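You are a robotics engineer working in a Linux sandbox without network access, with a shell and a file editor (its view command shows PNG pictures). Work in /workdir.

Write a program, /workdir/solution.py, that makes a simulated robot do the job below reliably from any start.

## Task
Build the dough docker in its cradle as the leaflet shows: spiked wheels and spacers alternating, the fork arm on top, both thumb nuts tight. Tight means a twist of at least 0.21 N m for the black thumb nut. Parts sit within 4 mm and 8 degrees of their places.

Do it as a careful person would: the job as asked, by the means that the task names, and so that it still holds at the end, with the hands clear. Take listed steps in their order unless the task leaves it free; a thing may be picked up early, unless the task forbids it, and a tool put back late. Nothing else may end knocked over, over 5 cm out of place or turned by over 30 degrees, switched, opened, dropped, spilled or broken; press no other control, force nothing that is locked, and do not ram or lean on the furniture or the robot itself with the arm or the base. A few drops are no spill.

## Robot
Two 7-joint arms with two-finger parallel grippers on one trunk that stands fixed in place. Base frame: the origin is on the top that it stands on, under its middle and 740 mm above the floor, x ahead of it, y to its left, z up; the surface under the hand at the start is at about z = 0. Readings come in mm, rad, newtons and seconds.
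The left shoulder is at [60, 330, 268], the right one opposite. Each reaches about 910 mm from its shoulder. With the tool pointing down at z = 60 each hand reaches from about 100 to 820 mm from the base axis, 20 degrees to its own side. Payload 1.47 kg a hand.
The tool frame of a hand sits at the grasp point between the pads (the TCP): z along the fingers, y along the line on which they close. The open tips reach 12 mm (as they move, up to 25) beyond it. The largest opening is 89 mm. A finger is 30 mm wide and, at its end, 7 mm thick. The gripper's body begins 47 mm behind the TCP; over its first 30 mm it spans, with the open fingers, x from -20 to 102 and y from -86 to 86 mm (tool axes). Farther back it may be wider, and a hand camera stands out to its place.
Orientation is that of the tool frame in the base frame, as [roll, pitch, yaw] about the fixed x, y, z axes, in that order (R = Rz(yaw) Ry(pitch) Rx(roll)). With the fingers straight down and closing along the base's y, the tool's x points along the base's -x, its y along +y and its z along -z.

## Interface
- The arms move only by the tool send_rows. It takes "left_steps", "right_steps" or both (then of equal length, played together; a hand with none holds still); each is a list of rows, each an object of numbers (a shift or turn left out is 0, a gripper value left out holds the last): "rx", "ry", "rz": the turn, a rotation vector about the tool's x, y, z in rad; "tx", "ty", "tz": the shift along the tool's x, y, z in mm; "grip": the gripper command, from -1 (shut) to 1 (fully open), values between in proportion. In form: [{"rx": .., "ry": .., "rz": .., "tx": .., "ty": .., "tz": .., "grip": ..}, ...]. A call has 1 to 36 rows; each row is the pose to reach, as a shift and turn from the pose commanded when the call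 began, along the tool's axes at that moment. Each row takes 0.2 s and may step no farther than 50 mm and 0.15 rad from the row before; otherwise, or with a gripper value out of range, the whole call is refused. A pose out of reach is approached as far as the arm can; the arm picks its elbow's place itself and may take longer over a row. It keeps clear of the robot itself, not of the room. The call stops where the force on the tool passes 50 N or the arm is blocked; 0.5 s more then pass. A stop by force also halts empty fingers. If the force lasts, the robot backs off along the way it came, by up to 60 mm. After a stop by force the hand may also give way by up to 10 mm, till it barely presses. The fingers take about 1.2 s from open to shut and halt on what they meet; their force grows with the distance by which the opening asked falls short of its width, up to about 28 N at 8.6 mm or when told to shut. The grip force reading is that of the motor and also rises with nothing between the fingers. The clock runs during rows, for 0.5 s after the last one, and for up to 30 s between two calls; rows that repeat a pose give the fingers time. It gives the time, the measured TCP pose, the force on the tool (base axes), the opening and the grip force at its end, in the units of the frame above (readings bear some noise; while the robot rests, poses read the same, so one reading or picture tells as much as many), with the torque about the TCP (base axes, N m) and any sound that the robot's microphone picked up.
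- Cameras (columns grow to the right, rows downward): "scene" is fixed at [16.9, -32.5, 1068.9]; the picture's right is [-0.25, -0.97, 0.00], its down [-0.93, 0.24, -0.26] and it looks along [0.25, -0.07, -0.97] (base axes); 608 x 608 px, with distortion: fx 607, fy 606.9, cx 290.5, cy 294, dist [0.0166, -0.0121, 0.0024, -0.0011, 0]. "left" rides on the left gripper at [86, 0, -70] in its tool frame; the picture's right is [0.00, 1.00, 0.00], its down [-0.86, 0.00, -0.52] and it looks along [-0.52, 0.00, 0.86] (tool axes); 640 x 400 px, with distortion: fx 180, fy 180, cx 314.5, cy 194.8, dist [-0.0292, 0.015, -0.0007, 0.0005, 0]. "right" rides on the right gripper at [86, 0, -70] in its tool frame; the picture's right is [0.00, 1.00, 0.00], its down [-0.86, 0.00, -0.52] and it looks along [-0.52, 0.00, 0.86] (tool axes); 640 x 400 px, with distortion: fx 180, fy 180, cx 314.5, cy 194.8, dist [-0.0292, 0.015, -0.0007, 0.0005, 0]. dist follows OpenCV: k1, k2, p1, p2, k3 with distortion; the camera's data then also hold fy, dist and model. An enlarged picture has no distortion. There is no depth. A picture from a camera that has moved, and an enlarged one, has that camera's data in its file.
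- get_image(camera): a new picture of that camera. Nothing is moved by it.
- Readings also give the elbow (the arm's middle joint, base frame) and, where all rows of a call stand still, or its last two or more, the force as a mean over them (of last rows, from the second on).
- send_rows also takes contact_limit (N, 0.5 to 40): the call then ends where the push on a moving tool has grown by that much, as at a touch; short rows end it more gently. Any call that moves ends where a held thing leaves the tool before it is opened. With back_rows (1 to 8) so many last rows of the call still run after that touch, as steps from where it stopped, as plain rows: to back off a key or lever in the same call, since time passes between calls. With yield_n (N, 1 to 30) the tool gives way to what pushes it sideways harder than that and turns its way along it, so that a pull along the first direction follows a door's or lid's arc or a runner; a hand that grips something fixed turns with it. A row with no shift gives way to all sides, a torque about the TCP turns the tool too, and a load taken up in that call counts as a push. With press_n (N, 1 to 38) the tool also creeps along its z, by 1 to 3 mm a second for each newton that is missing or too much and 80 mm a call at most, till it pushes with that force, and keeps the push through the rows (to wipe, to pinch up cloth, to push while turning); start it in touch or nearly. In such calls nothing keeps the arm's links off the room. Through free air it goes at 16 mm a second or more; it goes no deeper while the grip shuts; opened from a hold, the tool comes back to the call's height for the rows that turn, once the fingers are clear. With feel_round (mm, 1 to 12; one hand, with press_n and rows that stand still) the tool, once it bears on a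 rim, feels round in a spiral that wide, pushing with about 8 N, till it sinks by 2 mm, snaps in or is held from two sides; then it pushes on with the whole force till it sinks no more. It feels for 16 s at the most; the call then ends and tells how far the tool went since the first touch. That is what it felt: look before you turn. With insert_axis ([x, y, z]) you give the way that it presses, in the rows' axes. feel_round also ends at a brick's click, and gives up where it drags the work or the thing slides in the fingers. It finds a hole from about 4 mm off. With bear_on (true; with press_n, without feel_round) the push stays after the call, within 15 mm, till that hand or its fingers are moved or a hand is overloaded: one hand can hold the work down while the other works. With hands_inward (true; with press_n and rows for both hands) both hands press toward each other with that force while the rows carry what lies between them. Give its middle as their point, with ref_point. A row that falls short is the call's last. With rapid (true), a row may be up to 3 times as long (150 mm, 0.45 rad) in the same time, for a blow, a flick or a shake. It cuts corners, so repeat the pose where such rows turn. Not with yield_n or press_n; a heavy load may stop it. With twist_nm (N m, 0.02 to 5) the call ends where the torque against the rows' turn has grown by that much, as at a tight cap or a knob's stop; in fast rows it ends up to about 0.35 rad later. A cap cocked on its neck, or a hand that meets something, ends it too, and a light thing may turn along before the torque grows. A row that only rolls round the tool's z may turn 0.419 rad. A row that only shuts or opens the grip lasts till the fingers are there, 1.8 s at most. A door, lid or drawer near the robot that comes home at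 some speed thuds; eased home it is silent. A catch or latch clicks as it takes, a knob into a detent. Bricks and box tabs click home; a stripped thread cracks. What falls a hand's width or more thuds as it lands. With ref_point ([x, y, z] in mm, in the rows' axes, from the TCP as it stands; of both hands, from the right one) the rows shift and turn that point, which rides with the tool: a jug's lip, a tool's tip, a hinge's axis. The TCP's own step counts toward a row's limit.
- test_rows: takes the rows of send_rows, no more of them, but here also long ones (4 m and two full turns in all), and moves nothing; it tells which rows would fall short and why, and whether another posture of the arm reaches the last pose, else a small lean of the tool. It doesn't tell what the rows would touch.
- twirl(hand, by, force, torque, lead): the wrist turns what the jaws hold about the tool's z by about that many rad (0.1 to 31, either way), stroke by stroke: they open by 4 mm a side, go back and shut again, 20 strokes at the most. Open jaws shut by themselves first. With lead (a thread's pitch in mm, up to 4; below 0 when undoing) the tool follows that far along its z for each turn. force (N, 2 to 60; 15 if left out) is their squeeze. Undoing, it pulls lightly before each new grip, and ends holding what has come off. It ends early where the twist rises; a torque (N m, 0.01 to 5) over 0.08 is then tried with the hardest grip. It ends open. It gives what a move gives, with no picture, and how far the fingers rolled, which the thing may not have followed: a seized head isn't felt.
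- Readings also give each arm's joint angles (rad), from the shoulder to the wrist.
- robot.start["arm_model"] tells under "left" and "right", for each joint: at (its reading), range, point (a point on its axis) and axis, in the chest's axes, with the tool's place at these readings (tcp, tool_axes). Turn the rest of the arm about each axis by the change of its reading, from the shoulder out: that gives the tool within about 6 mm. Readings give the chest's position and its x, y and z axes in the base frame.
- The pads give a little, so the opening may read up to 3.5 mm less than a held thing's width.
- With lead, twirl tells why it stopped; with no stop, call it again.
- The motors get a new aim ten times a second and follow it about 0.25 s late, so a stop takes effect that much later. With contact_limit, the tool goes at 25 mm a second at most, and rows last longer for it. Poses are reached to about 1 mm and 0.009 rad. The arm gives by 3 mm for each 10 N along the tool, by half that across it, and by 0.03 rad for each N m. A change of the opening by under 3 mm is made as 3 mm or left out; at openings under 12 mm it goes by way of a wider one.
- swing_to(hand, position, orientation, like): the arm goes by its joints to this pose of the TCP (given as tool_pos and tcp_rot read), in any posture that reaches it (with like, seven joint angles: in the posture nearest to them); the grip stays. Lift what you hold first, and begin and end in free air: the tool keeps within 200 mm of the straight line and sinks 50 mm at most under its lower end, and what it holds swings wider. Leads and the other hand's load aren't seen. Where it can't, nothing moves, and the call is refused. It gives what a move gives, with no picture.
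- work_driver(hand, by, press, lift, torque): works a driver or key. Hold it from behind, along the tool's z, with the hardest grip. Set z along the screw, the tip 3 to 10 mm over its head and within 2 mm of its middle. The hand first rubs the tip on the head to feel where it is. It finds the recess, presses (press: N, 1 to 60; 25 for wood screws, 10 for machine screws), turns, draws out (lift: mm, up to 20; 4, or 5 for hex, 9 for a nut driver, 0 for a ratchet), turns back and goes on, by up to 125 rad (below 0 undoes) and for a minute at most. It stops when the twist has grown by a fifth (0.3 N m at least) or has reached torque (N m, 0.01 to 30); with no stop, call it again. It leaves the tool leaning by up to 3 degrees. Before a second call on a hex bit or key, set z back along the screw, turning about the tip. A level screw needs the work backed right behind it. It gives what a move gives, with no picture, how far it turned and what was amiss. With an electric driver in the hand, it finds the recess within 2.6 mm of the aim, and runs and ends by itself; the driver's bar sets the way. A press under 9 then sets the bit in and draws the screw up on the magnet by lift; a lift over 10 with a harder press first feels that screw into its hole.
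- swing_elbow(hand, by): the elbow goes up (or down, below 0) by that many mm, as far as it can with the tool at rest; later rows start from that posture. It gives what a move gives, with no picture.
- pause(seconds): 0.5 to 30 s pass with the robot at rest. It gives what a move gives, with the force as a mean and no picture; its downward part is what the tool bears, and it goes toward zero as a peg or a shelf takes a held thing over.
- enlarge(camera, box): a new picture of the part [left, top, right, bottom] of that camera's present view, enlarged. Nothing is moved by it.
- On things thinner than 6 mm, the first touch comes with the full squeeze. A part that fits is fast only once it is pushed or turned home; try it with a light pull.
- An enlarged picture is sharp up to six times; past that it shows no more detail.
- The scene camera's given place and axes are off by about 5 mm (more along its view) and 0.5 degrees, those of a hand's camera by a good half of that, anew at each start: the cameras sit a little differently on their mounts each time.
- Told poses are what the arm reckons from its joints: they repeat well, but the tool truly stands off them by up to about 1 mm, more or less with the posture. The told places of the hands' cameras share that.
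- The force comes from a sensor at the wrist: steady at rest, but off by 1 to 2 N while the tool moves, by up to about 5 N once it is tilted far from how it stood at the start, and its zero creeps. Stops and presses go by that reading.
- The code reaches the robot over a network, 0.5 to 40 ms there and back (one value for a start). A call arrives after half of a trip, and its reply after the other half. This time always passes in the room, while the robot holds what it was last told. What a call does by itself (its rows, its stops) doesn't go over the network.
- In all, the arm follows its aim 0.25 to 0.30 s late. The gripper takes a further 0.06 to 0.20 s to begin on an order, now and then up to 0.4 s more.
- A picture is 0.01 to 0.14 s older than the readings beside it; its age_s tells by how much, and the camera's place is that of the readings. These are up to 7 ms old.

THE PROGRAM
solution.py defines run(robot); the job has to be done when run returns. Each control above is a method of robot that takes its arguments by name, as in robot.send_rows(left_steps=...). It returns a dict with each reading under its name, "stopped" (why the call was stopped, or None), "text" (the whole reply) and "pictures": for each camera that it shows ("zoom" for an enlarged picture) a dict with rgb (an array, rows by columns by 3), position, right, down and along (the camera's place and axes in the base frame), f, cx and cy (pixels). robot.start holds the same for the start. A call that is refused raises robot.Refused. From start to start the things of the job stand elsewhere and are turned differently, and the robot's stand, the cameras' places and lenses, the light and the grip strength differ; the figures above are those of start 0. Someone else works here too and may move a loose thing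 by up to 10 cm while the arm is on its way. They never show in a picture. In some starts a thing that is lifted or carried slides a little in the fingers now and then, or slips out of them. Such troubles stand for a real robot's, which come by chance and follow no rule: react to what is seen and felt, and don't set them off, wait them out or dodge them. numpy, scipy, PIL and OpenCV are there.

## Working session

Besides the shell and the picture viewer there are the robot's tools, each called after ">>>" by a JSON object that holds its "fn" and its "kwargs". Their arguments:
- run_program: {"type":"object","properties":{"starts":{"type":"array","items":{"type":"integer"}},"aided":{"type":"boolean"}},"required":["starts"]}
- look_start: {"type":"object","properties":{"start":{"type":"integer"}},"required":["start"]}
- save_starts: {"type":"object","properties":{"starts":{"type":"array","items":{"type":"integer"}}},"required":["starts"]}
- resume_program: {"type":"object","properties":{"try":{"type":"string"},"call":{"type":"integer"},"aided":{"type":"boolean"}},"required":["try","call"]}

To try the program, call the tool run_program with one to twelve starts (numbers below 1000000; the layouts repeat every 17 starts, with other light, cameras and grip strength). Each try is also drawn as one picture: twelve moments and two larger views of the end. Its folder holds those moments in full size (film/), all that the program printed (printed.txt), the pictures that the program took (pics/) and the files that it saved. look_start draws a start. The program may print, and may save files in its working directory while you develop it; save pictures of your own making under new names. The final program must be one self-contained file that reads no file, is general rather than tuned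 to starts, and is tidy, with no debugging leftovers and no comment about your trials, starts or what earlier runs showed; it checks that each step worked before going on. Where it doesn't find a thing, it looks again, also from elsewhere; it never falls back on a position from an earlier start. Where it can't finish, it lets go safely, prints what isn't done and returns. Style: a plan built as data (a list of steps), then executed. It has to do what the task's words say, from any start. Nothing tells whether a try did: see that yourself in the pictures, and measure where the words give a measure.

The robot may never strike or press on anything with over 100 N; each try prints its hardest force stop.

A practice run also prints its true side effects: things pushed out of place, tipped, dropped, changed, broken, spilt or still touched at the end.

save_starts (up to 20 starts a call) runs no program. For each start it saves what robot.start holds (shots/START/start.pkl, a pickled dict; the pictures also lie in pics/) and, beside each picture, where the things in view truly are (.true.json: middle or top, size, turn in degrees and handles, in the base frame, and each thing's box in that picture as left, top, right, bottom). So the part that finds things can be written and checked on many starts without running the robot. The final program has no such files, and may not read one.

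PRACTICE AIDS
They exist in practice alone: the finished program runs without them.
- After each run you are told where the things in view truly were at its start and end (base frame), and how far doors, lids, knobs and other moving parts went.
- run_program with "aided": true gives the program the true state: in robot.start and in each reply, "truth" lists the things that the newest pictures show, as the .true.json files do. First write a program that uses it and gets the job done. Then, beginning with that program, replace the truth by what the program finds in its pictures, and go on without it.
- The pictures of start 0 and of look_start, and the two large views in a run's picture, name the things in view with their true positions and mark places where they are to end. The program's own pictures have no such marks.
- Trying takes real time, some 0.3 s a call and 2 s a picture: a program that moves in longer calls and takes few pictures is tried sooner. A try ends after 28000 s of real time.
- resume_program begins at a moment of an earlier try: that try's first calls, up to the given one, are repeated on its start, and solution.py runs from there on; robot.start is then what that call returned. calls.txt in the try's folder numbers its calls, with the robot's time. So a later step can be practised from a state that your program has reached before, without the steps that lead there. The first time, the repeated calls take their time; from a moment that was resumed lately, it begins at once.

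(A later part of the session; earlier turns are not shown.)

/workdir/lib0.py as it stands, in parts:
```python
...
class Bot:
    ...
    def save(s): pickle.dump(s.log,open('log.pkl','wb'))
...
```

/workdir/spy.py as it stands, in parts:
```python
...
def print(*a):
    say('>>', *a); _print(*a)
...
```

>>> {"fn": "run_program", "kwargs": {"starts": [177,178,179,180,181,182,183,184,185,186,187,188]}}

```text
start 177: the program ran to its end; ended at 1533 s after 567 calls; force stops 0; side effects: none; picture: runs/052_start177/film.png
truly, at the start (base frame, mm): docker cradle middle [419.0, -220.0, 56.0], turned 19.0 degrees; docker frame middle [470.0, -465.0, 95.0], turned -90.0 degrees; spiked wheel middle [455.0, 20.0, 31.0], turned -90.0 degrees; spacer middle [350.0, -370.0, 19.0], turned -90.0 degrees; spiked wheel middle [455.0, 108.0, 31.0], turned -90.0 degrees; spacer middle [350.0, -432.0, 19.0], turned -90.0 degrees; spiked wheel middle [455.0, 196.0, 31.0], turned -90.0 degrees; spacer middle [339.0, -546.0, 19.0], turned 26.0 degrees; spiked wheel middle [365.0, 20.0, 31.0], turned -90.0 degrees; spacer middle [239.0, -537.0, 19.0], turned 44.0 degrees; spiked wheel middle [365.0, 108.0, 31.0], turned -90.0 degrees; spacer middle [290.0, -470.0, 19.0], turned -148.0 degrees; spiked wheel middle [365.0, 196.0, 31.0], turned -90.0 degrees; spiked wheel middle [275.0, 20.0, 31.0], turned -90.0 degrees; fork arm middle [411.0, -460.0, 29.0], turned -90.0 degrees; black thumb nut middle [184.0, 179.0, 12.0], turned 68.0 degrees
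truly, at the end (base frame, mm): docker cradle middle [419.0, -220.0, 56.0], turned 19.0 degrees; docker frame middle [438.0, -213.0, 100.0], turned 20.0 degrees; spiked wheel middle [358.0, -243.0, 39.0], turned -160.0 degrees; spacer middle [358.0, -243.0, 48.0], turned -100.0 degrees; spiked wheel middle [358.0, -243.0, 95.0], turned -159.0 degrees; spacer middle [359.0, -243.0, 67.0], turned -100.0 degrees; spiked wheel middle [359.0, -243.0, 133.0], turned -159.0 degrees; spacer middle [359.0, -243.0, 105.0], turned 49.0 degrees; spiked wheel middle [359.0, -242.0, 58.0], turned -159.0 degrees; spacer middle [359.0, -243.0, 124.0], turned 64.0 degrees; spiked wheel middle [359.0, -243.0, 114.0], turned -161.0 degrees; spacer middle [358.0, -243.0, 86.0], turned -142.0 degrees; spiked wheel middle [359.0, -243.0, 152.0], turned -160.0 degrees; spacer middle [359.0, -242.0, 142.0], turned -160.0 degrees; spiked wheel middle [359.0, -243.0, 77.0], turned -158.0 degrees; fork arm middle [386.0, -233.0, 163.0], turned 20.0 degrees
The dough docker is built.

start 178: the program ran to its end; ended at 1611 s after 618 calls; force stops 0; side effects: none; picture: runs/052_start178/film.png
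truly, at the start (base frame, mm): docker cradle middle [305.0, -185.0, 56.0], turned -90.0 degrees; docker frame middle [420.0, -465.0, 95.0], turned -90.0 degrees; spiked wheel middle [405.0, 20.0, 31.0], turned -90.0 degrees; spacer middle [411.0, -139.0, 19.0], turned 94.0 degrees; spiked wheel middle [405.0, 108.0, 31.0], turned -90.0 degrees; spacer middle [300.0, -432.0, 19.0], turned -90.0 degrees; spiked wheel middle [405.0, 196.0, 31.0], turned -90.0 degrees; spacer middle [300.0, -494.0, 19.0], turned -90.0 degrees; spiked wheel middle [315.0, 20.0, 31.0], turned -90.0 degrees; spacer middle [180.0, -544.0, 19.0], turned -135.0 degrees; spiked wheel middle [315.0, 108.0, 31.0], turned -90.0 degrees; spacer middle [157.0, -402.0, 19.0], turned -154.0 degrees; spiked wheel middle [315.0, 196.0, 31.0], turned -90.0 degrees; spacer middle [250.0, -587.0, 19.0], turned -178.0 degrees; spiked wheel middle [225.0, 20.0, 31.0], turned -90.0 degrees; fork arm middle [361.0, -460.0, 29.0], turned -90.0 degrees
truly, at the end (base frame, mm): docker cradle middle [305.0, -185.0, 56.0], turned -90.0 degrees; docker frame middle [305.0, -205.0, 100.0], turned -89.0 degrees; spiked wheel middle [304.0, -121.0, 77.0], turned -178.0 degrees; spacer middle [304.0, -120.0, 48.0], turned 22.0 degrees; spiked wheel middle [304.0, -120.0, 114.0], turned -178.0 degrees; spiked wheel middle [304.0, -120.0, 152.0], turned -178.0 degrees; spiked wheel middle [304.0, -121.0, 39.0], turned -179.0 degrees; spacer middle [304.0, -120.0, 105.0], turned -118.0 degrees; spiked wheel middle [304.0, -120.0, 95.0], turned -178.0 degrees; spiked wheel middle [304.0, -120.0, 133.0], turned 152.0 degrees; spiked wheel middle [304.0, -120.0, 58.0], turned 152.0 degrees; fork arm middle [305.0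, -149.0, 163.0], turned -89.0 degrees; black thumb nut middle [305.0, -180.0, 175.0], turned 168.0 degrees; black thumb nut middle [304.0, -120.0, 175.0], turned 54.0 degrees; checked napkin middle [298.0, 502.0, 21.0], its own corners [[406.0, 561.0, 1.0], [346.0, 423.0, 1.0], [324.0, 463.0, 29.0], [163.0, 610.0, 1.0]], 27% lying open; frame rack middle [393.0, -452.0, 46.0], turned -90.0 degrees
The dough docker is built.

start 179: the program ran to its end; ended at 1738 s after 651 calls; force stops 0; side effects: none; picture: runs/052_start179/film.png
truly, at the start (base frame, mm): docker cradle middle [286.0, -9.0, 56.0], turned 2.0 degrees; docker frame middle [420.0, -365.0, 95.0], turned -90.0 degrees; spiked wheel middle [405.0, 120.0, 31.0], turned -90.0 degrees; spacer middle [423.0, -138.0, 19.0], turned 60.0 degrees; spiked wheel middle [405.0, 208.0, 31.0], turned -90.0 degrees; spacer middle [275.0, -348.0, 19.0], turned 163.0 degrees; spiked wheel middle [405.0, 296.0, 31.0], turned -90.0 degrees; spacer middle [293.0, -402.0, 19.0], turned -4.0 degrees; spiked wheel middle [315.0, 120.0, 31.0], turned -90.0 degrees; spacer middle [156.0, -285.0, 19.0], turned 139.0 degrees; spiked wheel middle [315.0, 208.0, 31.0], turned -90.0 degrees; spacer middle [195.0, -336.0, 19.0], turned -113.0 degrees; spiked wheel middle [315.0, 296.0, 31.0], turned -90.0 degrees; spacer middle [257.0, -473.0, 19.0], turned 4.0 degrees; spiked wheel middle [225.0, 120.0, 31.0], turned -90.0 degrees; fork arm middle [361.0, -360.0, 29.0], turned -90.0 degrees
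truly, at the end (base frame, mm): docker cradle middle [286.0, -8.0, 56.0], turned 2.0 degrees; docker frame middle [305.0, -7.0, 100.0], turned 3.0 degrees; spiked wheel middle [221.0, -12.0, 77.0], turned -89.0 degrees; spacer middle [220.0, -12.0, 48.0], turned 78.0 degrees; spiked wheel middle [221.0, -12.0, 114.0], turned -86.0 degrees; spacer middle [221.0, -12.0, 124.0], turned -146.0 degrees; spiked wheel middle [220.0, -11.0, 152.0], turned -115.0 degrees; spiked wheel middle [221.0, -12.0, 39.0], turned -109.0 degrees; spacer middle [221.0, -12.0, 105.0], turned 34.0 degrees; spiked wheel middle [220.0, -12.0, 95.0], turned -107.0 degrees; spacer middle [221.0, -12.0, 142.0], turned -63.0 degrees; spiked wheel middle [221.0, -12.0, 133.0], turned -86.0 degrees; spiked wheel middle [220.0, -12.0, 58.0], turned -117.0 degrees; fork arm middle [250.0, -10.0, 163.0], turned 3.0 degrees; black thumb nut middle [220.0, -12.0, 175.0], turned 121.0 degrees; black thumb nut middle [280.0, -9.0, 175.0], turned -89.0 degrees
The dough docker is built.

start 180: the program ran to its end; ended at 1640 s after 596 calls; force stops 0; side effects: none; picture: runs/052_start180/film.png
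truly, at the start (base frame, mm): docker cradle middle [351.0, -125.0, 56.0], turned 133.0 degrees; docker frame middle [470.0, -415.0, 95.0], turned -90.0 degrees; spiked wheel middle [455.0, 70.0, 31.0], turned -90.0 degrees; spacer middle [350.0, -320.0, 19.0], turned -90.0 degrees; spiked wheel middle [455.0, 158.0, 31.0], turned -90.0 degrees; spacer middle [355.0, -411.0, 19.0], turned 151.0 degrees; spiked wheel middle [455.0, 246.0, 31.0], turned -90.0 degrees; spacer middle [353.0, -495.0, 19.0], turned -111.0 degrees; spiked wheel middle [365.0, 70.0, 31.0], turned -90.0 degrees; spacer middle [257.0, -384.0, 19.0], turned -113.0 degrees; spiked wheel middle [365.0, 158.0, 31.0], turned -90.0 degrees; spacer middle [182.0, -339.0, 12.0], turned -97.0 degrees; spiked wheel middle [365.0, 246.0, 31.0], turned -90.0 degrees; spacer middle [274.0, -477.0, 19.0], turned -24.0 degrees; spiked wheel middle [275.0, 70.0, 31.0], turned -90.0 degrees; fork arm middle [411.0, -410.0, 29.0], turned -90.0 degrees
truly, at the end (base frame, mm): docker cradle middle [351.0, -125.0, 56.0], turned 133.0 degrees; docker frame middle [337.0, -110.0, 100.0], turned 133.0 degrees; spiked wheel middle [395.0, -172.0, 77.0], turned -40.0 degrees; spiked wheel middle [395.0, -172.0, 114.0], turned -46.0 degrees; spiked wheel middle [396.0, -172.0, 152.0], turned 104.0 degrees; spiked wheel middle [395.0, -172.0, 39.0], turned -47.0 degrees; spiked wheel middle [395.0, -172.0, 95.0], turned -46.0 degrees; spiked wheel middle [396.0, -172.0, 133.0], turned -76.0 degrees; spiked wheel middle [396.0, -172.0, 58.0], turned -77.0 degrees; fork arm middle [376.0, -150.0, 163.0], turned 133.0 degrees; black thumb nut middle [395.0, -172.0, 175.0], turned -153.0 degrees; black thumb nut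 middle [354.0, -129.0, 175.0], turned -110.0 degrees; checked napkin middle [348.0, 552.0, 21.0], its own corners [[456.0, 610.0, 1.0], [396.0, 473.0, 1.0], [374.0, 513.0, 29.0], [213.0, 660.0, 1.0]], 27% lying open; frame rack middle [443.0, -402.0, 46.0], turned -90.0 degrees
The dough docker is built.

start 181: the program ran to its end; ended at 1867 s after 703 calls; force stops 0; side effects: none; picture: runs/052_start181/film.png
truly, at the start (base frame, mm): docker cradle middle [330.0, -84.0, 56.0], turned 9.0 degrees; docker frame middle [420.0, -365.0, 95.0], turned -90.0 degrees; spiked wheel middle [405.0, 120.0, 31.0], turned -90.0 degrees; spacer middle [415.0, -206.0, 19.0], turned -162.0 degrees; spiked wheel middle [405.0, 208.0, 31.0], turned -90.0 degrees; spacer middle [303.0, -410.0, 19.0], turned 140.0 degrees; spiked wheel middle [405.0, 296.0, 31.0], turned -90.0 degrees; spacer middle [288.0, -487.0, 19.0], turned 44.0 degrees; spiked wheel middle [315.0, 120.0, 31.0], turned -90.0 degrees; spacer middle [170.0, -274.0, 19.0], turned 104.0 degrees; spiked wheel middle [315.0, 208.0, 31.0], turned -90.0 degrees; spacer middle [188.0, -387.0, 19.0], turned 134.0 degrees; spiked wheel middle [315.0, 296.0, 31.0], turned -90.0 degrees; spacer middle [230.0, -464.0, 19.0], turned -115.0 degrees; spiked wheel middle [225.0, 120.0, 31.0], turned -90.0 degrees; fork arm middle [361.0, -360.0, 29.0], turned -90.0 degrees
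truly, at the end (base frame, mm): docker cradle middle [330.0, -84.0, 56.0], turned 9.0 degrees; docker frame middle [350.0, -81.0, 100.0], turned 9.0 degrees; spiked wheel middle [266.0, -94.0, 58.0], turned -66.0 degrees; spacer middle [266.0, -95.0, 48.0], turned -113.0 degrees; spiked wheel middle [265.0, -94.0, 114.0], turned -80.0 degrees; spacer middle [266.0, -95.0, 67.0], turned -148.0 degrees; spiked wheel middle [265.0, -95.0, 152.0], turned -111.0 degrees; spacer middle [265.0, -95.0, 86.0], turned 131.0 degrees; spiked wheel middle [266.0, -95.0, 39.0], turned -113.0 degrees; spacer middle [265.0, -95.0, 105.0], turned 130.0 degrees; spiked wheel middle [266.0, -95.0, 95.0], turned -110.0 degrees; spacer middle [265.0, -94.0, 124.0], turned -140.0 degrees; spiked wheel middle [266.0, -95.0, 133.0], turned -80.0 degrees; spacer middle [265.0, -95.0, 142.0], turned -18.0 degrees; spiked wheel middle [266.0, -95.0, 77.0], turned -111.0 degrees; fork arm middle [295.0, -90.0, 163.0], turned -171.0 degrees
Trouble with the fork arm on the studs: the fork arm slipped out of the fingers.
The dough docker is built.

start 182: the program ran to its end; ended at 1994 s after 709 calls; force stops 0; side effects: none; picture: runs/052_start182/film.png
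truly, at the start (base frame, mm): docker cradle middle [324.0, -185.0, 56.0], turned 177.0 degrees; docker frame middle [420.0, -465.0, 95.0], turned -90.0 degrees; spiked wheel middle [405.0, 20.0, 31.0], turned -90.0 degrees; spacer middle [388.0, -314.0, 19.0], turned -99.0 degrees; spiked wheel middle [405.0, 108.0, 31.0], turned -90.0 degrees; spacer middle [289.0, -426.0, 19.0], turned 47.0 degrees; spiked wheel middle [405.0, 196.0, 31.0], turned -90.0 degrees; spacer middle [309.0, -541.0, 19.0], turned 11.0 degrees; spiked wheel middle [315.0, 20.0, 31.0], turned -90.0 degrees; spacer middle [193.0, -481.0, 19.0], turned -128.0 degrees; spiked wheel middle [315.0, 108.0, 31.0], turned -90.0 degrees; spacer middle [173.0, -379.0, 19.0], turned 54.0 degrees; spiked wheel middle [315.0, 196.0, 31.0], turned -90.0 degrees; spacer middle [214.0, -427.0, 19.0], turned -108.0 degrees; spiked wheel middle [225.0, 20.0, 31.0], turned -90.0 degrees; fork arm middle [361.0, -460.0, 29.0], turned -90.0 degrees
truly, at the end (base frame, mm): docker cradle middle [324.0, -185.0, 56.0], turned 177.0 degrees; docker frame middle [304.0, -184.0, 100.0], turned 178.0 degrees; spiked wheel middle [389.0, -188.0, 77.0], turned -2.0 degrees; spacer middle [389.0, -188.0, 142.0], turned 65.0 degrees; spiked wheel middle [389.0, -188.0, 114.0], turned -1.0 degrees; spacer middle [389.0, -188.0, 48.0], turned -158.0 degrees; spiked wheel middle [389.0, -188.0, 152.0], turned -1.0 degrees; spacer middle [389.0, -188.0, 67.0], turned 142.0 degrees; spiked wheel middle [389.0, -188.0, 39.0], turned -2.0 degrees; spacer middle [389.0, -188.0, 124.0], turned 62.0 degrees; spiked wheel middle [389.0, -188.0, 95.0], turned -3.0 degrees; spacer middle [389.0, -188.0, 86.0], turned -163.0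 degrees; spiked wheel middle [388.0, -188.0, 133.0], turned -31.0 degrees; spacer middle [388.0, -188.0, 105.0], turned 71.0 degrees; spiked wheel middle [389.0, -188.0, 58.0], turned -38.0 degrees; fork arm middle [359.0, -187.0, 163.0], turned 177.0 degrees
Trouble with the frame in the cradle: the frame slipped out of the fingers.
Trouble with the spacer 1 on the axle: the spacer slipped out of the fingers.
Trouble with the spacer 3 on the axle: the spacer slipped out of the fingers.
Trouble with the spacer 5 on the axle: the spacer slipped out of the fingers.
Trouble with the spacer 6 on the axle: neither hand can get hold of the spacer.
The dough docker is built.

start 183: the program ran to its end; ended at 1655 s after 612 calls; force stops 0; side effects: none; picture: runs/052_start183/film.png
truly, at the start (base frame, mm): docker cradle middle [296.0, -193.0, 56.0], turned 140.0 degrees; docker frame middle [420.0, -465.0, 95.0], turned -90.0 degrees; spiked wheel middle [405.0, 20.0, 31.0], turned -90.0 degrees; spacer middle [300.0, -370.0, 19.0], turned -90.0 degrees; spiked wheel middle [405.0, 108.0, 31.0], turned -90.0 degrees; spacer middle [289.0, -568.0, 19.0], turned 118.0 degrees; spiked wheel middle [405.0, 196.0, 31.0], turned -90.0 degrees; spacer middle [308.0, -428.0, 19.0], turned -148.0 degrees; spiked wheel middle [315.0, 20.0, 31.0], turned -90.0 degrees; spacer middle [171.0, -552.0, 19.0], turned -111.0 degrees; spiked wheel middle [315.0, 108.0, 31.0], turned -90.0 degrees; spacer middle [150.0, -478.0, 19.0], turned -130.0 degrees; spiked wheel middle [315.0, 196.0, 31.0], turned -90.0 degrees; spacer middle [193.0, -420.0, 19.0], turned -55.0 degrees; spiked wheel middle [225.0, 20.0, 31.0], turned -90.0 degrees; fork arm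 middle [361.0, -460.0, 29.0], turned -90.0 degrees
truly, at the end (base frame, mm): docker cradle middle [297.0, -193.0, 56.0], turned 140.0 degrees; docker frame middle [281.0, -180.0, 100.0], turned 140.0 degrees; spiked wheel middle [346.0, -234.0, 77.0], turned -39.0 degrees; spiked wheel middle [347.0, -234.0, 114.0], turned -40.0 degrees; spiked wheel middle [347.0, -234.0, 152.0], turned -39.0 degrees; spiked wheel middle [346.0, -234.0, 39.0], turned -40.0 degrees; spiked wheel middle [347.0, -234.0, 95.0], turned -39.0 degrees; spiked wheel middle [347.0, -234.0, 133.0], turned -69.0 degrees; spiked wheel middle [346.0, -234.0, 58.0], turned -70.0 degrees; fork arm middle [323.0, -216.0, 163.0], turned 140.0 degrees; black thumb nut middle [300.0, -196.0, 175.0], turned 68.0 degrees; black thumb nut middle [346.0, -234.0, 175.0], turned 16.0 degrees; checked napkin middle [298.0, 502.0, 21.0], its own corners [[406.0, 560.0, 1.0], [346.0, 423.0, 1.0], [324.0, 463.0, 29.0], [163.0, 610.0, 1.0]], 27% lying open; frame rack middle [392.0, -452.0, 46.0], turned -90.0 degrees
The dough docker is built.

start 184: the program ran to its end; ended at 1800 s after 682 calls; force stops 0; side effects: none; picture: runs/052_start184/film.png
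truly, at the start (base frame, mm): docker cradle middle [357.0, -89.0, 56.0], turned 116.0 degrees; docker frame middle [420.0, -365.0, 95.0], turned -90.0 degrees; spiked wheel middle [405.0, 120.0, 31.0], turned -90.0 degrees; spacer middle [300.0, -270.0, 19.0], turned -90.0 degrees; spiked wheel middle [405.0, 208.0, 31.0], turned -90.0 degrees; spacer middle [289.0, -438.0, 19.0], turned 79.0 degrees; spiked wheel middle [405.0, 296.0, 31.0], turned -90.0 degrees; spacer middle [300.0, -394.0, 19.0], turned -90.0 degrees; spiked wheel middle [315.0, 120.0, 31.0], turned -90.0 degrees; spacer middle [245.0, -451.0, 19.0], turned 146.0 degrees; spiked wheel middle [315.0, 208.0, 31.0], turned -90.0 degrees; spacer middle [186.0, -319.0, 19.0], turned -90.0 degrees; spiked wheel middle [315.0, 296.0, 31.0], turned -90.0 degrees; spacer middle [174.0, -261.0, 19.0], turned -132.0 degrees; spiked wheel middle [225.0, 120.0, 31.0], turned -90.0 degrees; fork arm middle [361.0, -360.0, 29.0], turned -90.0 degrees
truly, at the end (base frame, mm): docker cradle middle [357.0, -89.0, 56.0], turned 116.0 degrees; docker frame middle [348.0, -71.0, 100.0], turned 117.0 degrees; spiked wheel middle [387.0, -147.0, 58.0], turned -62.0 degrees; spiked wheel middle [387.0, -147.0, 114.0], turned -62.0 degrees; spiked wheel middle [388.0, -147.0, 152.0], turned -2.0 degrees; spiked wheel middle [387.0, -147.0, 39.0], turned -92.0 degrees; spiked wheel middle [387.0, -147.0, 95.0], turned -92.0 degrees; spacer middle [387.0, -147.0, 124.0], turned -2.0 degrees; spiked wheel middle [387.0, -147.0, 133.0], turned -62.0 degrees; spacer middle [387.0, -147.0, 105.0], turned -74.0 degrees; spiked wheel middle [387.0, -147.0, 77.0], turned -91.0 degrees; fork arm middle [373.0, -121.0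, 163.0], turned 117.0 degrees; black thumb nut middle [360.0, -94.0, 175.0], turned 118.0 degrees; black thumb nut middle [387.0, -147.0, 175.0], turned 50.0 degrees; checked napkin middle [298.0, 602.0, 21.0], its own corners [[406.0, 660.0, 1.0], [346.0, 523.0, 1.0], [324.0, 563.0, 29.0], [163.0, 710.0, 1.0]], 27% lying open; frame rack middle [392.0, -353.0, 46.0], turned -90.0 degrees
The dough docker is built.

start 185: the program ran to its end; ended at 1868 s after 722 calls; force stops 0; side effects: none; picture: runs/052_start185/film.png
truly, at the start (base frame, mm): docker cradle middle [424.0, -171.0, 56.0], turned 23.0 degrees; docker frame middle [470.0, -415.0, 95.0], turned -90.0 degrees; spiked wheel middle [455.0, 70.0, 31.0], turned -90.0 degrees; spacer middle [330.0, -40.0, 19.0], turned -94.0 degrees; spiked wheel middle [455.0, 158.0, 31.0], turned -90.0 degrees; spacer middle [350.0, -382.0, 19.0], turned -90.0 degrees; spiked wheel middle [455.0, 246.0, 31.0], turned -90.0 degrees; spacer middle [345.0, -485.0, 19.0], turned 125.0 degrees; spiked wheel middle [365.0, 70.0, 31.0], turned -90.0 degrees; spacer middle [230.0, -432.0, 19.0], turned 31.0 degrees; spiked wheel middle [365.0, 158.0, 31.0], turned -90.0 degrees; spacer middle [269.0, -500.0, 19.0], turned 156.0 degrees; spiked wheel middle [365.0, 246.0, 31.0], turned -90.0 degrees; spacer middle [288.0, -444.0, 19.0], turned -90.0 degrees; spiked wheel middle [275.0, 70.0, 31.0], turned -90.0 degrees; fork arm middle [411.0, -410.0, 29.0], turned -90.0 degrees
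truly, at the end (base frame, mm): docker cradle middle [424.0, -171.0, 56.0], turned 23.0 degrees; docker frame middle [442.0, -163.0, 100.0], turned 23.0 degrees; spiked wheel middle [364.0, -197.0, 39.0], turned -66.0 degrees; spacer middle [365.0, -197.0, 48.0], turned -61.0 degrees; spiked wheel middle [365.0, -197.0, 95.0], turned -68.0 degrees; spacer middle [364.0, -196.0, 67.0], turned -7.0 degrees; spiked wheel middle [364.0, -197.0, 133.0], turned -98.0 degrees; spacer middle [364.0, -197.0, 105.0], turned -128.0 degrees; spiked wheel middle [364.0, -196.0, 58.0], turned -67.0 degrees; spacer middle [364.0, -197.0, 142.0], turned 157.0 degrees; spiked wheel middle [364.0, -197.0, 114.0], turned -68.0 degrees; spacer middle [364.0, -197.0, 124.0], turned -93.0 degrees; spiked wheel middle [364.0, -197.0, 152.0], turned -98.0 degrees; spacer middle [364.0, -197.0, 86.0], turned 8.0 degrees; spiked wheel middle [364.0, -197.0, 77.0], turned -95.0 degrees; fork arm middle [392.0, -185.0, 163.0], turned 23.0 degrees
The dough docker is built.

start 186: the program ran to its end; ended at 1662 s after 676 calls; force stops 0; side effects: none; picture: runs/052_start186/film.png
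truly, at the start (base frame, mm): docker cradle middle [385.0, -260.0, 56.0], turned -4.0 degrees; docker frame middle [470.0, -565.0, 95.0], turned -90.0 degrees; spiked wheel middle [455.0, -80.0, 31.0], turned -90.0 degrees; spacer middle [431.0, -374.0, 19.0], turned 87.0 degrees; spiked wheel middle [455.0, 8.0, 31.0], turned -90.0 degrees; spacer middle [331.0, -528.0, 19.0], turned -180.0 degrees; spiked wheel middle [455.0, 96.0, 31.0], turned -90.0 degrees; spacer middle [349.0, -619.0, 19.0], turned -139.0 degrees; spiked wheel middle [365.0, -80.0, 31.0], turned -90.0 degrees; spacer middle [247.0, -598.0, 19.0], turned 21.0 degrees; spiked wheel middle [365.0, 8.0, 31.0], turned -90.0 degrees; spacer middle [230.0, -452.0, 19.0], turned -125.0 degrees; spiked wheel middle [365.0, 96.0, 31.0], turned -90.0 degrees; spacer middle [288.0, -413.0, 19.0], turned 137.0 degrees; spiked wheel middle [275.0, -80.0, 31.0], turned -90.0 degrees; fork arm middle [411.0, -560.0, 29.0], turned -90.0 degrees
truly, at the end (base frame, mm): docker cradle middle [385.0, -260.0, 56.0], turned -4.0 degrees; docker frame middle [406.0, -261.0, 100.0], turned -4.0 degrees; spiked wheel middle [321.0, -256.0, 58.0], turned -97.0 degrees; spacer middle [321.0, -256.0, 48.0], turned 129.0 degrees; spiked wheel middle [321.0, -256.0, 114.0], turned -92.0 degrees; spacer middle [321.0, -256.0, 86.0], turned -109.0 degrees; spiked wheel middle [321.0, -256.0, 152.0], turned -93.0 degrees; spiked wheel middle [320.0, -255.0, 39.0], turned -94.0 degrees; spacer middle [321.0, -256.0, 124.0], turned 123.0 degrees; spiked wheel middle [320.0, -256.0, 95.0], turned -95.0 degrees; spacer middle [321.0, -256.0, 142.0], turned -55.0 degrees; spiked wheel middle [321.0, -256.0, 133.0],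 turned -93.0 degrees; spacer middle [320.0, -256.0, 67.0], turned -167.0 degrees; spiked wheel middle [320.0, -255.0, 77.0], turned -93.0 degrees; fork arm middle [351.0, -258.0, 163.0], turned -4.0 degrees; black thumb nut middle [381.0, -260.0, 175.0], turned -19.0 degrees
Trouble with the spacer 2 on the axle: the fingers shut to 0 mm, which is not the spacer.
The dough docker is built.

start 187: the program ran to its end; ended at 1980 s after 805 calls; force stops 0; side effects: none; picture: runs/052_start187/film.png
truly, at the start (base frame, mm): docker cradle middle [329.0, -205.0, 56.0], turned 37.0 degrees; docker frame middle [420.0, -465.0, 95.0], turned -90.0 degrees; spiked wheel middle [405.0, 20.0, 31.0], turned -90.0 degrees; spacer middle [300.0, -370.0, 19.0], turned -90.0 degrees; spiked wheel middle [405.0, 108.0, 31.0], turned -90.0 degrees; spacer middle [272.0, -408.0, 19.0], turned 89.0 degrees; spiked wheel middle [405.0, 196.0, 31.0], turned -90.0 degrees; spacer middle [287.0, -549.0, 19.0], turned 31.0 degrees; spiked wheel middle [315.0, 20.0, 31.0], turned -90.0 degrees; spiked wheel middle [315.0, 108.0, 31.0], turned -90.0 degrees; spiked wheel middle [315.0, 196.0, 31.0], turned -90.0 degrees; spiked wheel middle [225.0, 20.0, 31.0], turned -90.0 degrees; fork arm middle [361.0, -460.0, 29.0], turned -90.0 degrees; black thumb nut middle [171.0, 242.0, 23.0], turned 172.0 degrees; black thumb nut middle [215.0, 107.0, 23.0], turned -66.0 degrees; brown prep board middle [305.0, -170.0, 7.0], turned -90.0 degrees
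truly, at the end (base frame, mm): docker cradle middle [329.0, -205.0, 56.0], turned 37.0 degrees; docker frame middle [345.0, -193.0, 100.0], turned 37.0 degrees; spiked wheel middle [278.0, -245.0, 58.0], turned -147.0 degrees; spacer middle [278.0, -245.0, 48.0], turned -113.0 degrees; spiked wheel middle [278.0, -245.0, 114.0], turned -142.0 degrees; spacer middle [277.0, -245.0, 105.0], turned 113.0 degrees; spiked wheel middle [278.0, -245.0, 152.0], turned -142.0 degrees; spiked wheel middle [278.0, -245.0, 39.0], turned -144.0 degrees; spiked wheel middle [277.0, -245.0, 95.0], turned -173.0 degrees; spiked wheel middle [278.0, -245.0, 133.0], turned -172.0 degrees; spiked wheel middle [277.0, -244.0, 77.0], turned -171.0 degrees; fork arm middle [301.0, -227.0, 163.0], turned 37.0 degrees; black thumb nut middle [325.0, -208.0, 175.0], turned -175.0 degrees; black thumb nut middle [277.0, -245.0, 175.0], turned 180.0 degrees; checked napkin middle [298.0, 502.0, 21.0], its own corners [[406.0, 560.0, 1.0], [346.0, 423.0, 1.0], [324.0, 463.0, 29.0], [163.0, 610.0, 1.0]], 27% lying open; frame rack middle [392.0, -453.0, 46.0], turned -90.0 degrees
Trouble with the spacer 5 on the axle: the spacer slipped out of the fingers.
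The dough docker is built.

start 188: the program ran to its end; ended at 1665 s after 596 calls; force stops 0; side effects: none; picture: runs/052_start188/film.png
truly, at the start (base frame, mm): docker cradle middle [482.0, -241.0, 54.0], turned 176.0 degrees; docker frame middle [470.0, -465.0, 95.0], turned -90.0 degrees; spiked wheel middle [455.0, 20.0, 31.0], turned -90.0 degrees; spacer middle [324.0, -375.0, 19.0], turned -18.0 degrees; spiked wheel middle [455.0, 108.0, 31.0], turned -90.0 degrees; spacer middle [350.0, -432.0, 19.0], turned -90.0 degrees; spiked wheel middle [455.0, 196.0, 31.0], turned -90.0 degrees; spacer middle [380.0, -589.0, 19.0], turned 57.0 degrees; spiked wheel middle [365.0, 20.0, 31.0], turned -90.0 degrees; spacer middle [258.0, -556.0, 19.0], turned -69.0 degrees; spiked wheel middle [365.0, 108.0, 31.0], turned -90.0 degrees; spacer middle [180.0, -331.0, 5.0], turned 135.0 degrees; spiked wheel middle [365.0, 196.0, 31.0], turned -90.0 degrees; spacer middle [201.0, -474.0, 19.0], turned -96.0 degrees; spiked wheel middle [275.0, 20.0, 31.0], turned -90.0 degrees; fork arm middle [411.0, -460.0, 29.0], turned -90.0 degrees
truly, at the end (base frame, mm): docker cradle middle [482.0, -242.0, 54.0], turned 176.0 degrees; docker frame middle [462.0, -240.0, 99.0], turned 177.0 degrees; spiked wheel middle [547.0, -246.0, 36.0], turned -4.0 degrees; spacer middle [547.0, -245.0, 46.0], turned 127.0 degrees; spiked wheel middle [547.0, -245.0, 93.0], turned -3.0 degrees; spiked wheel middle [548.0, -245.0, 130.0], turned -2.0 degrees; spiked wheel middle [546.0, -245.0, 55.0], turned -1.0 degrees; spacer middle [547.0, -245.0, 102.0], turned 111.0 degrees; spiked wheel middle [547.0, -245.0, 112.0], turned -2.0 degrees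; spacer middle [548.0, -245.0, 121.0], turned -107.0 degrees; spiked wheel middle [548.0, -245.0, 149.0], turned -2.0 degrees; spacer middle [548.0, -245.0, 140.0], turned 67.0 degrees; spiked wheel middle [546.0, -245.0, 74.0], turned -1.0 degrees; fork arm middle [519.0, -244.0, 161.0], turned 177.0 degrees; black thumb nut middle [548.0, -246.0, 172.0], turned -151.0 degrees; black thumb nut middle [488.0, -242.0, 173.0], turned 154.0 degrees
The dough docker is built.
```

```bash
cd /workdir; ls runs/052_start177; for s in 177 178 179 180 181 182 183 184 185 186 187 188; do echo "== $s"; grep -n -i "twirl" runs/052_start$s/calls.txt | cut -c1-260; done | head -120
```

```text
calls.txt
film
film.png
pics
printed.txt
solution.py
== 177
497:497 1134.5 s twirl
501:501 1199.4 s twirl
505:505 1249.7 s twirl
555:555 1411.4 s twirl
559:559 1476.6 s twirl
563:563 1526.9 s twirl
== 178
549:549 1212.5 s twirl
553:553 1278.2 s twirl
557:557 1328.2 s twirl
606:606 1489.8 s twirl
610:610 1554.9 s twirl
614:614 1605.0 s twirl
== 179
582:582 1331.3 s twirl
586:586 1397.0 s twirl
590:590 1447.8 s twirl
639:639 1615.1 s twirl
643:643 1681.2 s twirl
647:647 1732.9 s twirl
== 180
521:521 1218.4 s twirl
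525:525 1283.2 s twirl
529:529 1334.6 s twirl
584:584 1520.1 s twirl
588:588 1583.6 s twirl
592:592 1634.3 s twirl
== 181
634:634 1456.1 s twirl
638:638 1522.1 s twirl
642:642 1573.8 s twirl
691:691 1746.7 s twirl
695:695 1812.0 s twirl
699:699 1860.8 s twirl
== 182
639:639 1588.2 s twirl
643:643 1656.0 s twirl
647:647 1705.8 s twirl
697:697 1871.6 s twirl
701:701 1938.2 s twirl
705:705 1988.5 s twirl
== 183
541:541 1234.8 s twirl
545:545 1299.4 s twirl
549:549 1349.5 s twirl
600:600 1533.4 s twirl
604:604 1598.8 s twirl
608:608 1649.6 s twirl
== 184
609:609 1387.0 s twirl
613:613 1451.4 s twirl
617:617 1502.7 s twirl
670:670 1678.4 s twirl
674:674 1744.3 s twirl
678:678 1794.9 s twirl
== 185
648:648 1482.6 s twirl
652:652 1547.6 s twirl
656:656 1597.5 s twirl
710:710 1747.9 s twirl
714:714 1812.4 s twirl
718:718 1863.0 s twirl
== 186
583:583 1207.5 s twirl
587:587 1273.8 s twirl
591:591 1324.7 s twirl
663:663 1539.0 s twirl
667:667 1604.3 s twirl
671:671 1656.5 s twirl
== 187
727:727 1578.3 s twirl
734:734 1641.8 s twirl
741:741 1693.3 s twirl
793:793 1857.3 s twirl
797:797 1922.4 s twirl
801:801 1974.2 s twirl
== 188
521:521 1264.8 s twirl
525:525 1330.0 s twirl
529:529 1381.1 s twirl
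584:584 1544.5 s twirl
588:588 1609.3 s twirl
592:592 1659.6 s twirl
```

View /workdir/runs/052_start182/film.png

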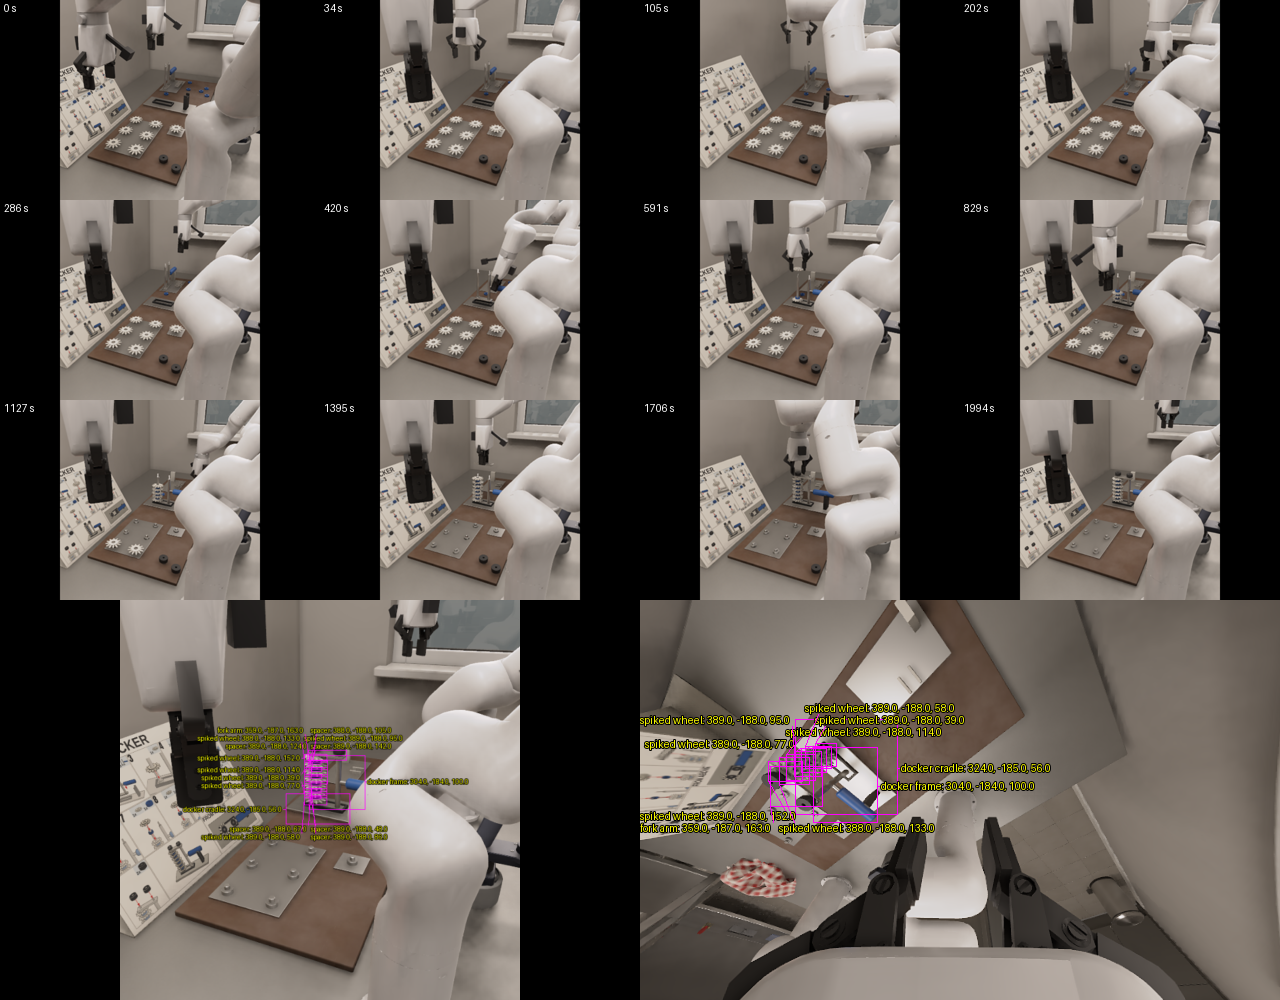

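```bash
cd /workdir; ls runs/052_start182/film; ls runs/052_start182/pics | tail -8; tail -14 runs/052_start182/calls.txt; grep -n -i "twirl" solution.py; diff -q solution.py runs/052_start182/solution.py && echo same
```

```text
00_0s.png
01_34s.png
02_105s.png
03_202s.png
04_286s.png
05_420s.png
06_591s.png
07_829s.png
08_1127s.png
09_1395s.png
10_1706s.png
11_1994s.png
735_zoom.json
735_zoom.png
743_zoom.json
743_zoom.png
746_zoom.json
746_zoom.png
765_zoom.json
765_zoom.png
696 1818.3 s send_rows
697 1871.6 s twirl
698 1877.0 s send_rows
699 1882.4 s send_rows
700 1883.3 s send_rows
701 1938.2 s twirl
702 1943.5 s send_rows
703 1948.9 s send_rows
704 1949.9 s send_rows
705 1988.5 s twirl
706 1990.1 s send_rows
707 1991.1 s send_rows
708 1991.1 s enlarge
709 1994.0 s swing_to
1922:            stopped = arm.call("twirl", hand=arm.name, by=6 * STROKE, force=15, torque=TIGHTENING, lead=THREAD_PITCH)
same
```

```bash
cd /workdir; n=$(grep -n "twirl" solution.py | tail -1 | cut -d: -f1); sed -n "$((n-50)),$((n+50))p" solution.py; echo ......; tail -120 solution.py
```

```text
            if attempt(arm, step, host, seat, offset):
                arm.open_to(route.opening)
                return
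        raise Trouble(f"the {step.shape.name} does not go onto its place")

    def slip_in(self, arm, step, cradle, seat, aside):
        """Tries the frame in its pocket, and tells whether it is in. The toe goes down till the heel meets the rim,
        then on to the pocket's end, where the heel drops in as well."""
        held, grasp = arm.load.frame, inverse(arm.load.frame)
        start = step.at(cradle, seat, step.entry) @ pose((2.5, aside, 0)) @ step.toe_down @ grasp
        arm.glide(start)
        slack = (start - arm.tool)[:3, :3] @ apply(held, FOOT)      # the arm leaves small turns out
        arm.glide(shifted(start, slack - 4 * UP))
        heights = []
        for move in (pose((0, 0, -20)), pose((-4, 0, 0)), pose((0, 0, -8)), inverse(step.toe_down), pose((0, 0, -12))):
            arm.line(arm.aim @ held @ move @ grasp, 2.0, contact_limit=4.0)
            heights.append(apply(inverse(cradle.frame) @ arm.tool @ held, FOOT)[2])
        return heights[-1] < max(0.4 * POCKET_DEPTH, heights[0] - 0.54 * POCKET_DEPTH)

    def slip_on(self, arm, step, host, seat, offset):
        """Tries a part on its stud; tells whether it got far enough down to be let go."""
        grasp, release = inverse(arm.load.frame) @ pose((*offset, 0)), step.release(arm.load)
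        arm.glide(step.at(host, seat, step.entry - 4) @ grasp)
        arm.line(step.at(host, seat, release if release > 3 else step.thread - 4) @ grasp, 2.0, contact_limit=4.0)
        height = (inverse(host.frame @ seat) @ arm.tool @ arm.load.frame)[2, 3]
        if step.thread and height < step.thread - 3:
            raise Trouble("the nut does not come to rest on the stud")
        return height < release + step.thread + 2.5

    def return_to(self, arm, step):
        """Brings the open hand back over a nut that sits on its stud."""
        host = self.bench.the(step.host)
        nut = Thing(step.shape, step.at(host, step.seat, self.unscrewed))
        route = self.way_to(arm, nut, self.square_grasps(arm, nut, step.shape.grips[0]), TIGHT)
        if route is None:
            raise NoWay(f"the {arm.name} hand cannot get back to the nut")
        self.pilot.travel(arm, route.joints, route.top)
        arm.open_to(route.opening)
        self.scout.follow(host, [self.scout.look(arm, host)])

    def tighten(self, arm, step):
        """Screws a nut down until the wrist feels the tightening torque. The hand is wound back first,
        so that its strokes keep to the middle of the wrist's range and leave the elbow at rest."""
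        host = self.bench.the(step.host)
        for _ in range(8):
            turn, back = heading_of(inverse(host.frame) @ arm.tool), arm.roll + STROKE / 2
            for share in (0.5, 1.0) if abs(back) > 1.5 else (1.0,):
                grasp = step.shape.grips[0].tool(turn + share * back)
                arm.glide(step.at(host, step.seat, self.unscrewed + 4) @ grasp)
            self.settle(arm, step.at(host, step.seat, self.unscrewed) @ grasp)
            stopped = arm.call("twirl", hand=arm.name, by=6 * STROKE, force=15, torque=TIGHTENING, lead=THREAD_PITCH)
            self.unscrewed = max(self.unscrewed - THREAD_PITCH * arm.readings["fingers rolled"] / (2 * math.pi), 0.0)
            if stopped and "torque" in stopped and self.unscrewed < step.thread / 3:
                return
            if stopped:
                raise Trouble(f"the nut stopped turning before it was down: {stopped}")
        raise Trouble("the nut turns without getting tight")

    def find_on_guide(self, step, seat, views):
        """The support and the pose of a part that should sit on its seat, but may be caught above it."""
        shape, host = step.shape, self.bench.the(step.host)
        views = [view.behind(host.solids) for view in views]
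        guesses = [host.frame @ seat @ upright(0, turn) for turn in ((0, -0.17, 0.17) if shape is WHEEL else (0,))]
        seated = best_fit(shape, guesses, views, SEATED, 2.0)
        if shape is FRAME:
            caught = best_fit(shape, [guesses[0] @ perch for perch in ON_THE_RIM], views, ANYHOW)
        else:
            rises = np.arange(-3, step.entry, 1.5)[:, None] * host.frame[:3, 2]
            caught = best_match(shape, guesses, rises, views, LYING)
        return caught if caught[0] > seated[0] + 0.08 else seated

    def check(self, arm, step, seat):
        """Sees that the part sits on its seat, and books it as built."""
        bench, shape, host = self.bench, step.shape, self.bench.the(step.host)
        self.pilot.rise(arm)
        for take_views in (lambda: [self.scout.look(arm, host, Thing(shape, host.frame @ seat).hull, 25.0)],
                           lambda: self.scout.views_of(host)):
            score, frame = self.find_on_guide(step, seat, take_views())
            error = inverse(host.frame @ seat) @ frame
            aside, askew = math.hypot(*error[:2, 3]), tilt_of(error) * shape.size
            if score > HINT and aside < 3 and askew < 4 and -5 < error[2, 3] < 3:
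                if shape is FRAME:
                    bench.things.remove(host)
                    bench.things.append(Thing(FRAME, frame))
                    bench.built.append(Thing(CRADLE, inverse(frame) @ host.frame))
                else:
                    bench.built.append(Thing(shape, seat))
                return
        if score > SURE and shape in (FRAME, FORK):     # these can be taken off again
            bench.things.append(Thing(shape, frame))
        raise Trouble(f"the {shape.name} is not on its seat")

    def perform(self, step):
        """Fits a part, unless one has left the hand over the guide and lies nowhere else, and checks it."""
        holder = next((arm for arm in self.bench.arms if arm.load), None)
        if holder or not self.offered or self.bench.missing(step.shape) <= 0:
            self.offered = None
            self.insert(holder or self.fetch(step), step)
        elif step.thread:
            self.return_to(self.offered[0], step)
        arm, seat = self.offered
......
            caught = best_fit(shape, [guesses[0] @ perch for perch in ON_THE_RIM], views, ANYHOW)
        else:
            rises = np.arange(-3, step.entry, 1.5)[:, None] * host.frame[:3, 2]
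            caught = best_match(shape, guesses, rises, views, LYING)
        return caught if caught[0] > seated[0] + 0.08 else seated

    def check(self, arm, step, seat):
        """Sees that the part sits on its seat, and books it as built."""
        bench, shape, host = self.bench, step.shape, self.bench.the(step.host)
        self.pilot.rise(arm)
        for take_views in (lambda: [self.scout.look(arm, host, Thing(shape, host.frame @ seat).hull, 25.0)],
                           lambda: self.scout.views_of(host)):
            score, frame = self.find_on_guide(step, seat, take_views())
            error = inverse(host.frame @ seat) @ frame
            aside, askew = math.hypot(*error[:2, 3]), tilt_of(error) * shape.size
            if score > HINT and aside < 3 and askew < 4 and -5 < error[2, 3] < 3:
                if shape is FRAME:
                    bench.things.remove(host)
                    bench.things.append(Thing(FRAME, frame))
                    bench.built.append(Thing(CRADLE, inverse(frame) @ host.frame))
                else:
                    bench.built.append(Thing(shape, seat))
                return
        if score > SURE and shape in (FRAME, FORK):     # these can be taken off again
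            bench.things.append(Thing(shape, frame))
        raise Trouble(f"the {shape.name} is not on its seat")

    def perform(self, step):
        """Fits a part, unless one has left the hand over the guide and lies nowhere else, and checks it."""
        holder = next((arm for arm in self.bench.arms if arm.load), None)
        if holder or not self.offered or self.bench.missing(step.shape) <= 0:
            self.offered = None
            self.insert(holder or self.fetch(step), step)
        elif step.thread:
            self.return_to(self.offered[0], step)
        arm, seat = self.offered
        if step.thread:
            self.tighten(arm, step)
        self.check(arm, step, seat)

    def take_stock(self, attempt):
        """Takes the hand up and finds what is missing; if nothing is, what the hand holds is laid down to be
        taken afresh. The frame, which is hard to lay down, first gets two more tries as it is held."""
        arm = min(self.bench.arms, key=lambda arm: arm.parked)
        self.pilot.rise(arm)
        if not self.scout.surveyed:
            self.scout.survey()
        elif any(self.bench.missing(shape) > 0 for shape in KINDS):
            self.scout.search_near(arm.tool[:3, 3])
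        elif arm.load and (arm.load.shape is not FRAME or attempt % 3 == 0):
            self.restage(arm, arm)

    @contextlib.contextmanager
    def minding(self, matter):
        """Reports a trouble with a matter and goes on, avoiding from then on a posture that led nowhere."""
        try:
            yield
        except Trouble as trouble:
            print(f"Trouble with the {matter}: {trouble}.")
            if isinstance(trouble, NoWay) and self.pilot.bound_for is not None:
                self.pilot.dead_ends.append(self.pilot.bound_for)

    def accomplish(self, step):
        """Tries a step until it is done or the attempts are used up; tells whether it is done."""
        self.offered, self.failed, self.pilot.dead_ends = None, [], []
        for attempt in range(ATTEMPTS):
            with self.minding(step.words):
                if attempt or not self.scout.surveyed:
                    self.take_stock(attempt)
                self.perform(step)
                return True
        return False

    def let_go(self, arm):
        """Lays what the hand holds on a free spot, or else lowers it until something bears it."""
        for _ in range(3):
            with self.minding(f"{arm.name} hand's load"):
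                if arm.load:
                    self.lay_down(arm, arm)
        if arm.load:
            arm.line(shifted(arm.aim, -apply(arm.aim, arm.cloud)[:, 2].min() * UP), 5.0, contact_limit=4.0)
            arm.open_to(arm.opening + JAW_PLAY[TIGHT])

    def withdraw(self):
        """Leaves the hands empty and clear of the work."""
        for arm in sorted(self.bench.arms, key=lambda arm: arm.parked) if self.scout.surveyed else ():
            with self.minding(f"{arm.name} arm's withdrawal"):
                self.let_go(arm)
                self.pilot.park(arm)


# ---------------------------------------------------------------- the job

def make_plan():
    """The leaflet's steps in their order."""
    plan = [Step("frame in the cradle", FRAME, CRADLE, pose(-FOOT), POCKET_DEPTH, dip=0.045)]
    height = COLLAR_TOP
    for index in range(WHEEL.count + SPACER.count):
        shape = (WHEEL, SPACER)[index % 2]
        half = -shape.foot(np.eye(4))
        plan.append(Step(f"{shape.name} {index // 2 + 1} on the axle", shape, FRAME,
                         AXLE @ pose((0, 0, height + half)), STUD_TOP))
        height += 2 * half
    plan.append(Step("fork arm on the studs", FORK, FRAME, (AXLE + POST) / 2 @ pose((0, 0, SHOULDER + 3)), STUD_TOP))
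    for name, column in (("axle", AXLE), ("post", POST)):
        plan.append(Step(f"thumb nut tight on the {name}", NUT, FRAME, column @ pose((0, 0, SHOULDER + 14.4)),
                         STUD_TOP, thread=6.0))
    return plan


def run(robot):
    readings = dict(robot.start)
    bench = Bench(robot.start, [Arm(robot, readings, name) for name in ("right", "left")])
    pilot = Pilot(bench)
    fitter = Fitter(bench, pilot, Scout(robot, bench, pilot))
    plan = make_plan()
    while plan and fitter.accomplish(plan[0]):
        plan.pop(0)
    fitter.withdraw()
    print("Not done: " + "; ".join(step.words for step in plan) + "." if plan else "The dough docker is built.")
```

```bash
cd /workdir; grep -n "^TIGHTENING" solution.py; python3 - <<'E'
import glob
from PIL import Image, ImageDraw
W=400
sheet=Image.new("RGB",(4*W,3*W))
for i,s in enumerate(range(177,189)):
    f=sorted(glob.glob(f"runs/052_start{s}/pics/*.png"), key=lambda p:int(p.split('/')[-1].split('_')[0]))[-1]
    im=Image.open(f).convert("RGB"); print(s,f,im.size)
    im.thumbnail((W,W))
    sheet.paste(im,((i%4)*W,(i//4)*W))
    ImageDraw.Draw(sheet).text(((i%4)*W+4,(i//4)*W+4),str(s),fill=(255,255,0))
sheet.save("last_looks_052.png")
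W=400
sheet=Image.new("RGB",(4*W,3*W))
for i,s in enumerate(range(177,189)):
    f=sorted(glob.glob(f"runs/052_start{s}/film/*.png"))[-1]
    im=Image.open(f).convert("RGB"); print(s,f,im.size)
    w,h=im.size
    im=im.crop((int(w*.25),int(h*.15),int(w*.8),int(h*.7))).resize((W,W),Image.LANCZOS)
    sheet.paste(im,((i%4)*W,(i//4)*W))
    ImageDraw.Draw(sheet).text(((i%4)*W+4,(i//4)*W+4),str(s),fill=(255,255,0))
sheet.save("ends_052.png")
E
```

```text
1490:TIGHTENING = 0.3        # N m, comfortably over the 0.21 asked for
177 runs/052_start177/pics/619_zoom.png (640, 397)
178 runs/052_start178/pics/672_zoom.png (640, 397)
179 runs/052_start179/pics/705_zoom.png (640, 397)
180 runs/052_start180/pics/648_zoom.png (640, 397)
181 runs/052_start181/pics/757_zoom.png (640, 397)
182 runs/052_start182/pics/765_zoom.png (640, 397)
183 runs/052_start183/pics/666_zoom.png (640, 397)
184 runs/052_start184/pics/736_zoom.png (640, 397)
185 runs/052_start185/pics/775_zoom.png (640, 397)
186 runs/052_start186/pics/730_zoom.png (640, 397)
187 runs/052_start187/pics/861_zoom.png (640, 397)
188 runs/052_start188/pics/648_zoom.png (640, 397)
177 runs/052_start177/film/11_1533s.png (640, 400)
178 runs/052_start178/film/11_1611s.png (640, 400)
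179 runs/052_start179/film/11_1738s.png (640, 400)
180 runs/052_start180/film/11_1640s.png (640, 400)
181 runs/052_start181/film/11_1867s.png (640, 400)
182 runs/052_start182/film/11_1994s.png (640, 400)
183 runs/052_start183/film/11_1655s.png (640, 400)
184 runs/052_start184/film/11_1800s.png (640, 400)
185 runs/052_start185/film/11_1868s.png (640, 400)
186 runs/052_start186/film/11_1662s.png (640, 400)
187 runs/052_start187/film/11_1980s.png (640, 400)
188 runs/052_start188/film/11_1665s.png (640, 400)
```

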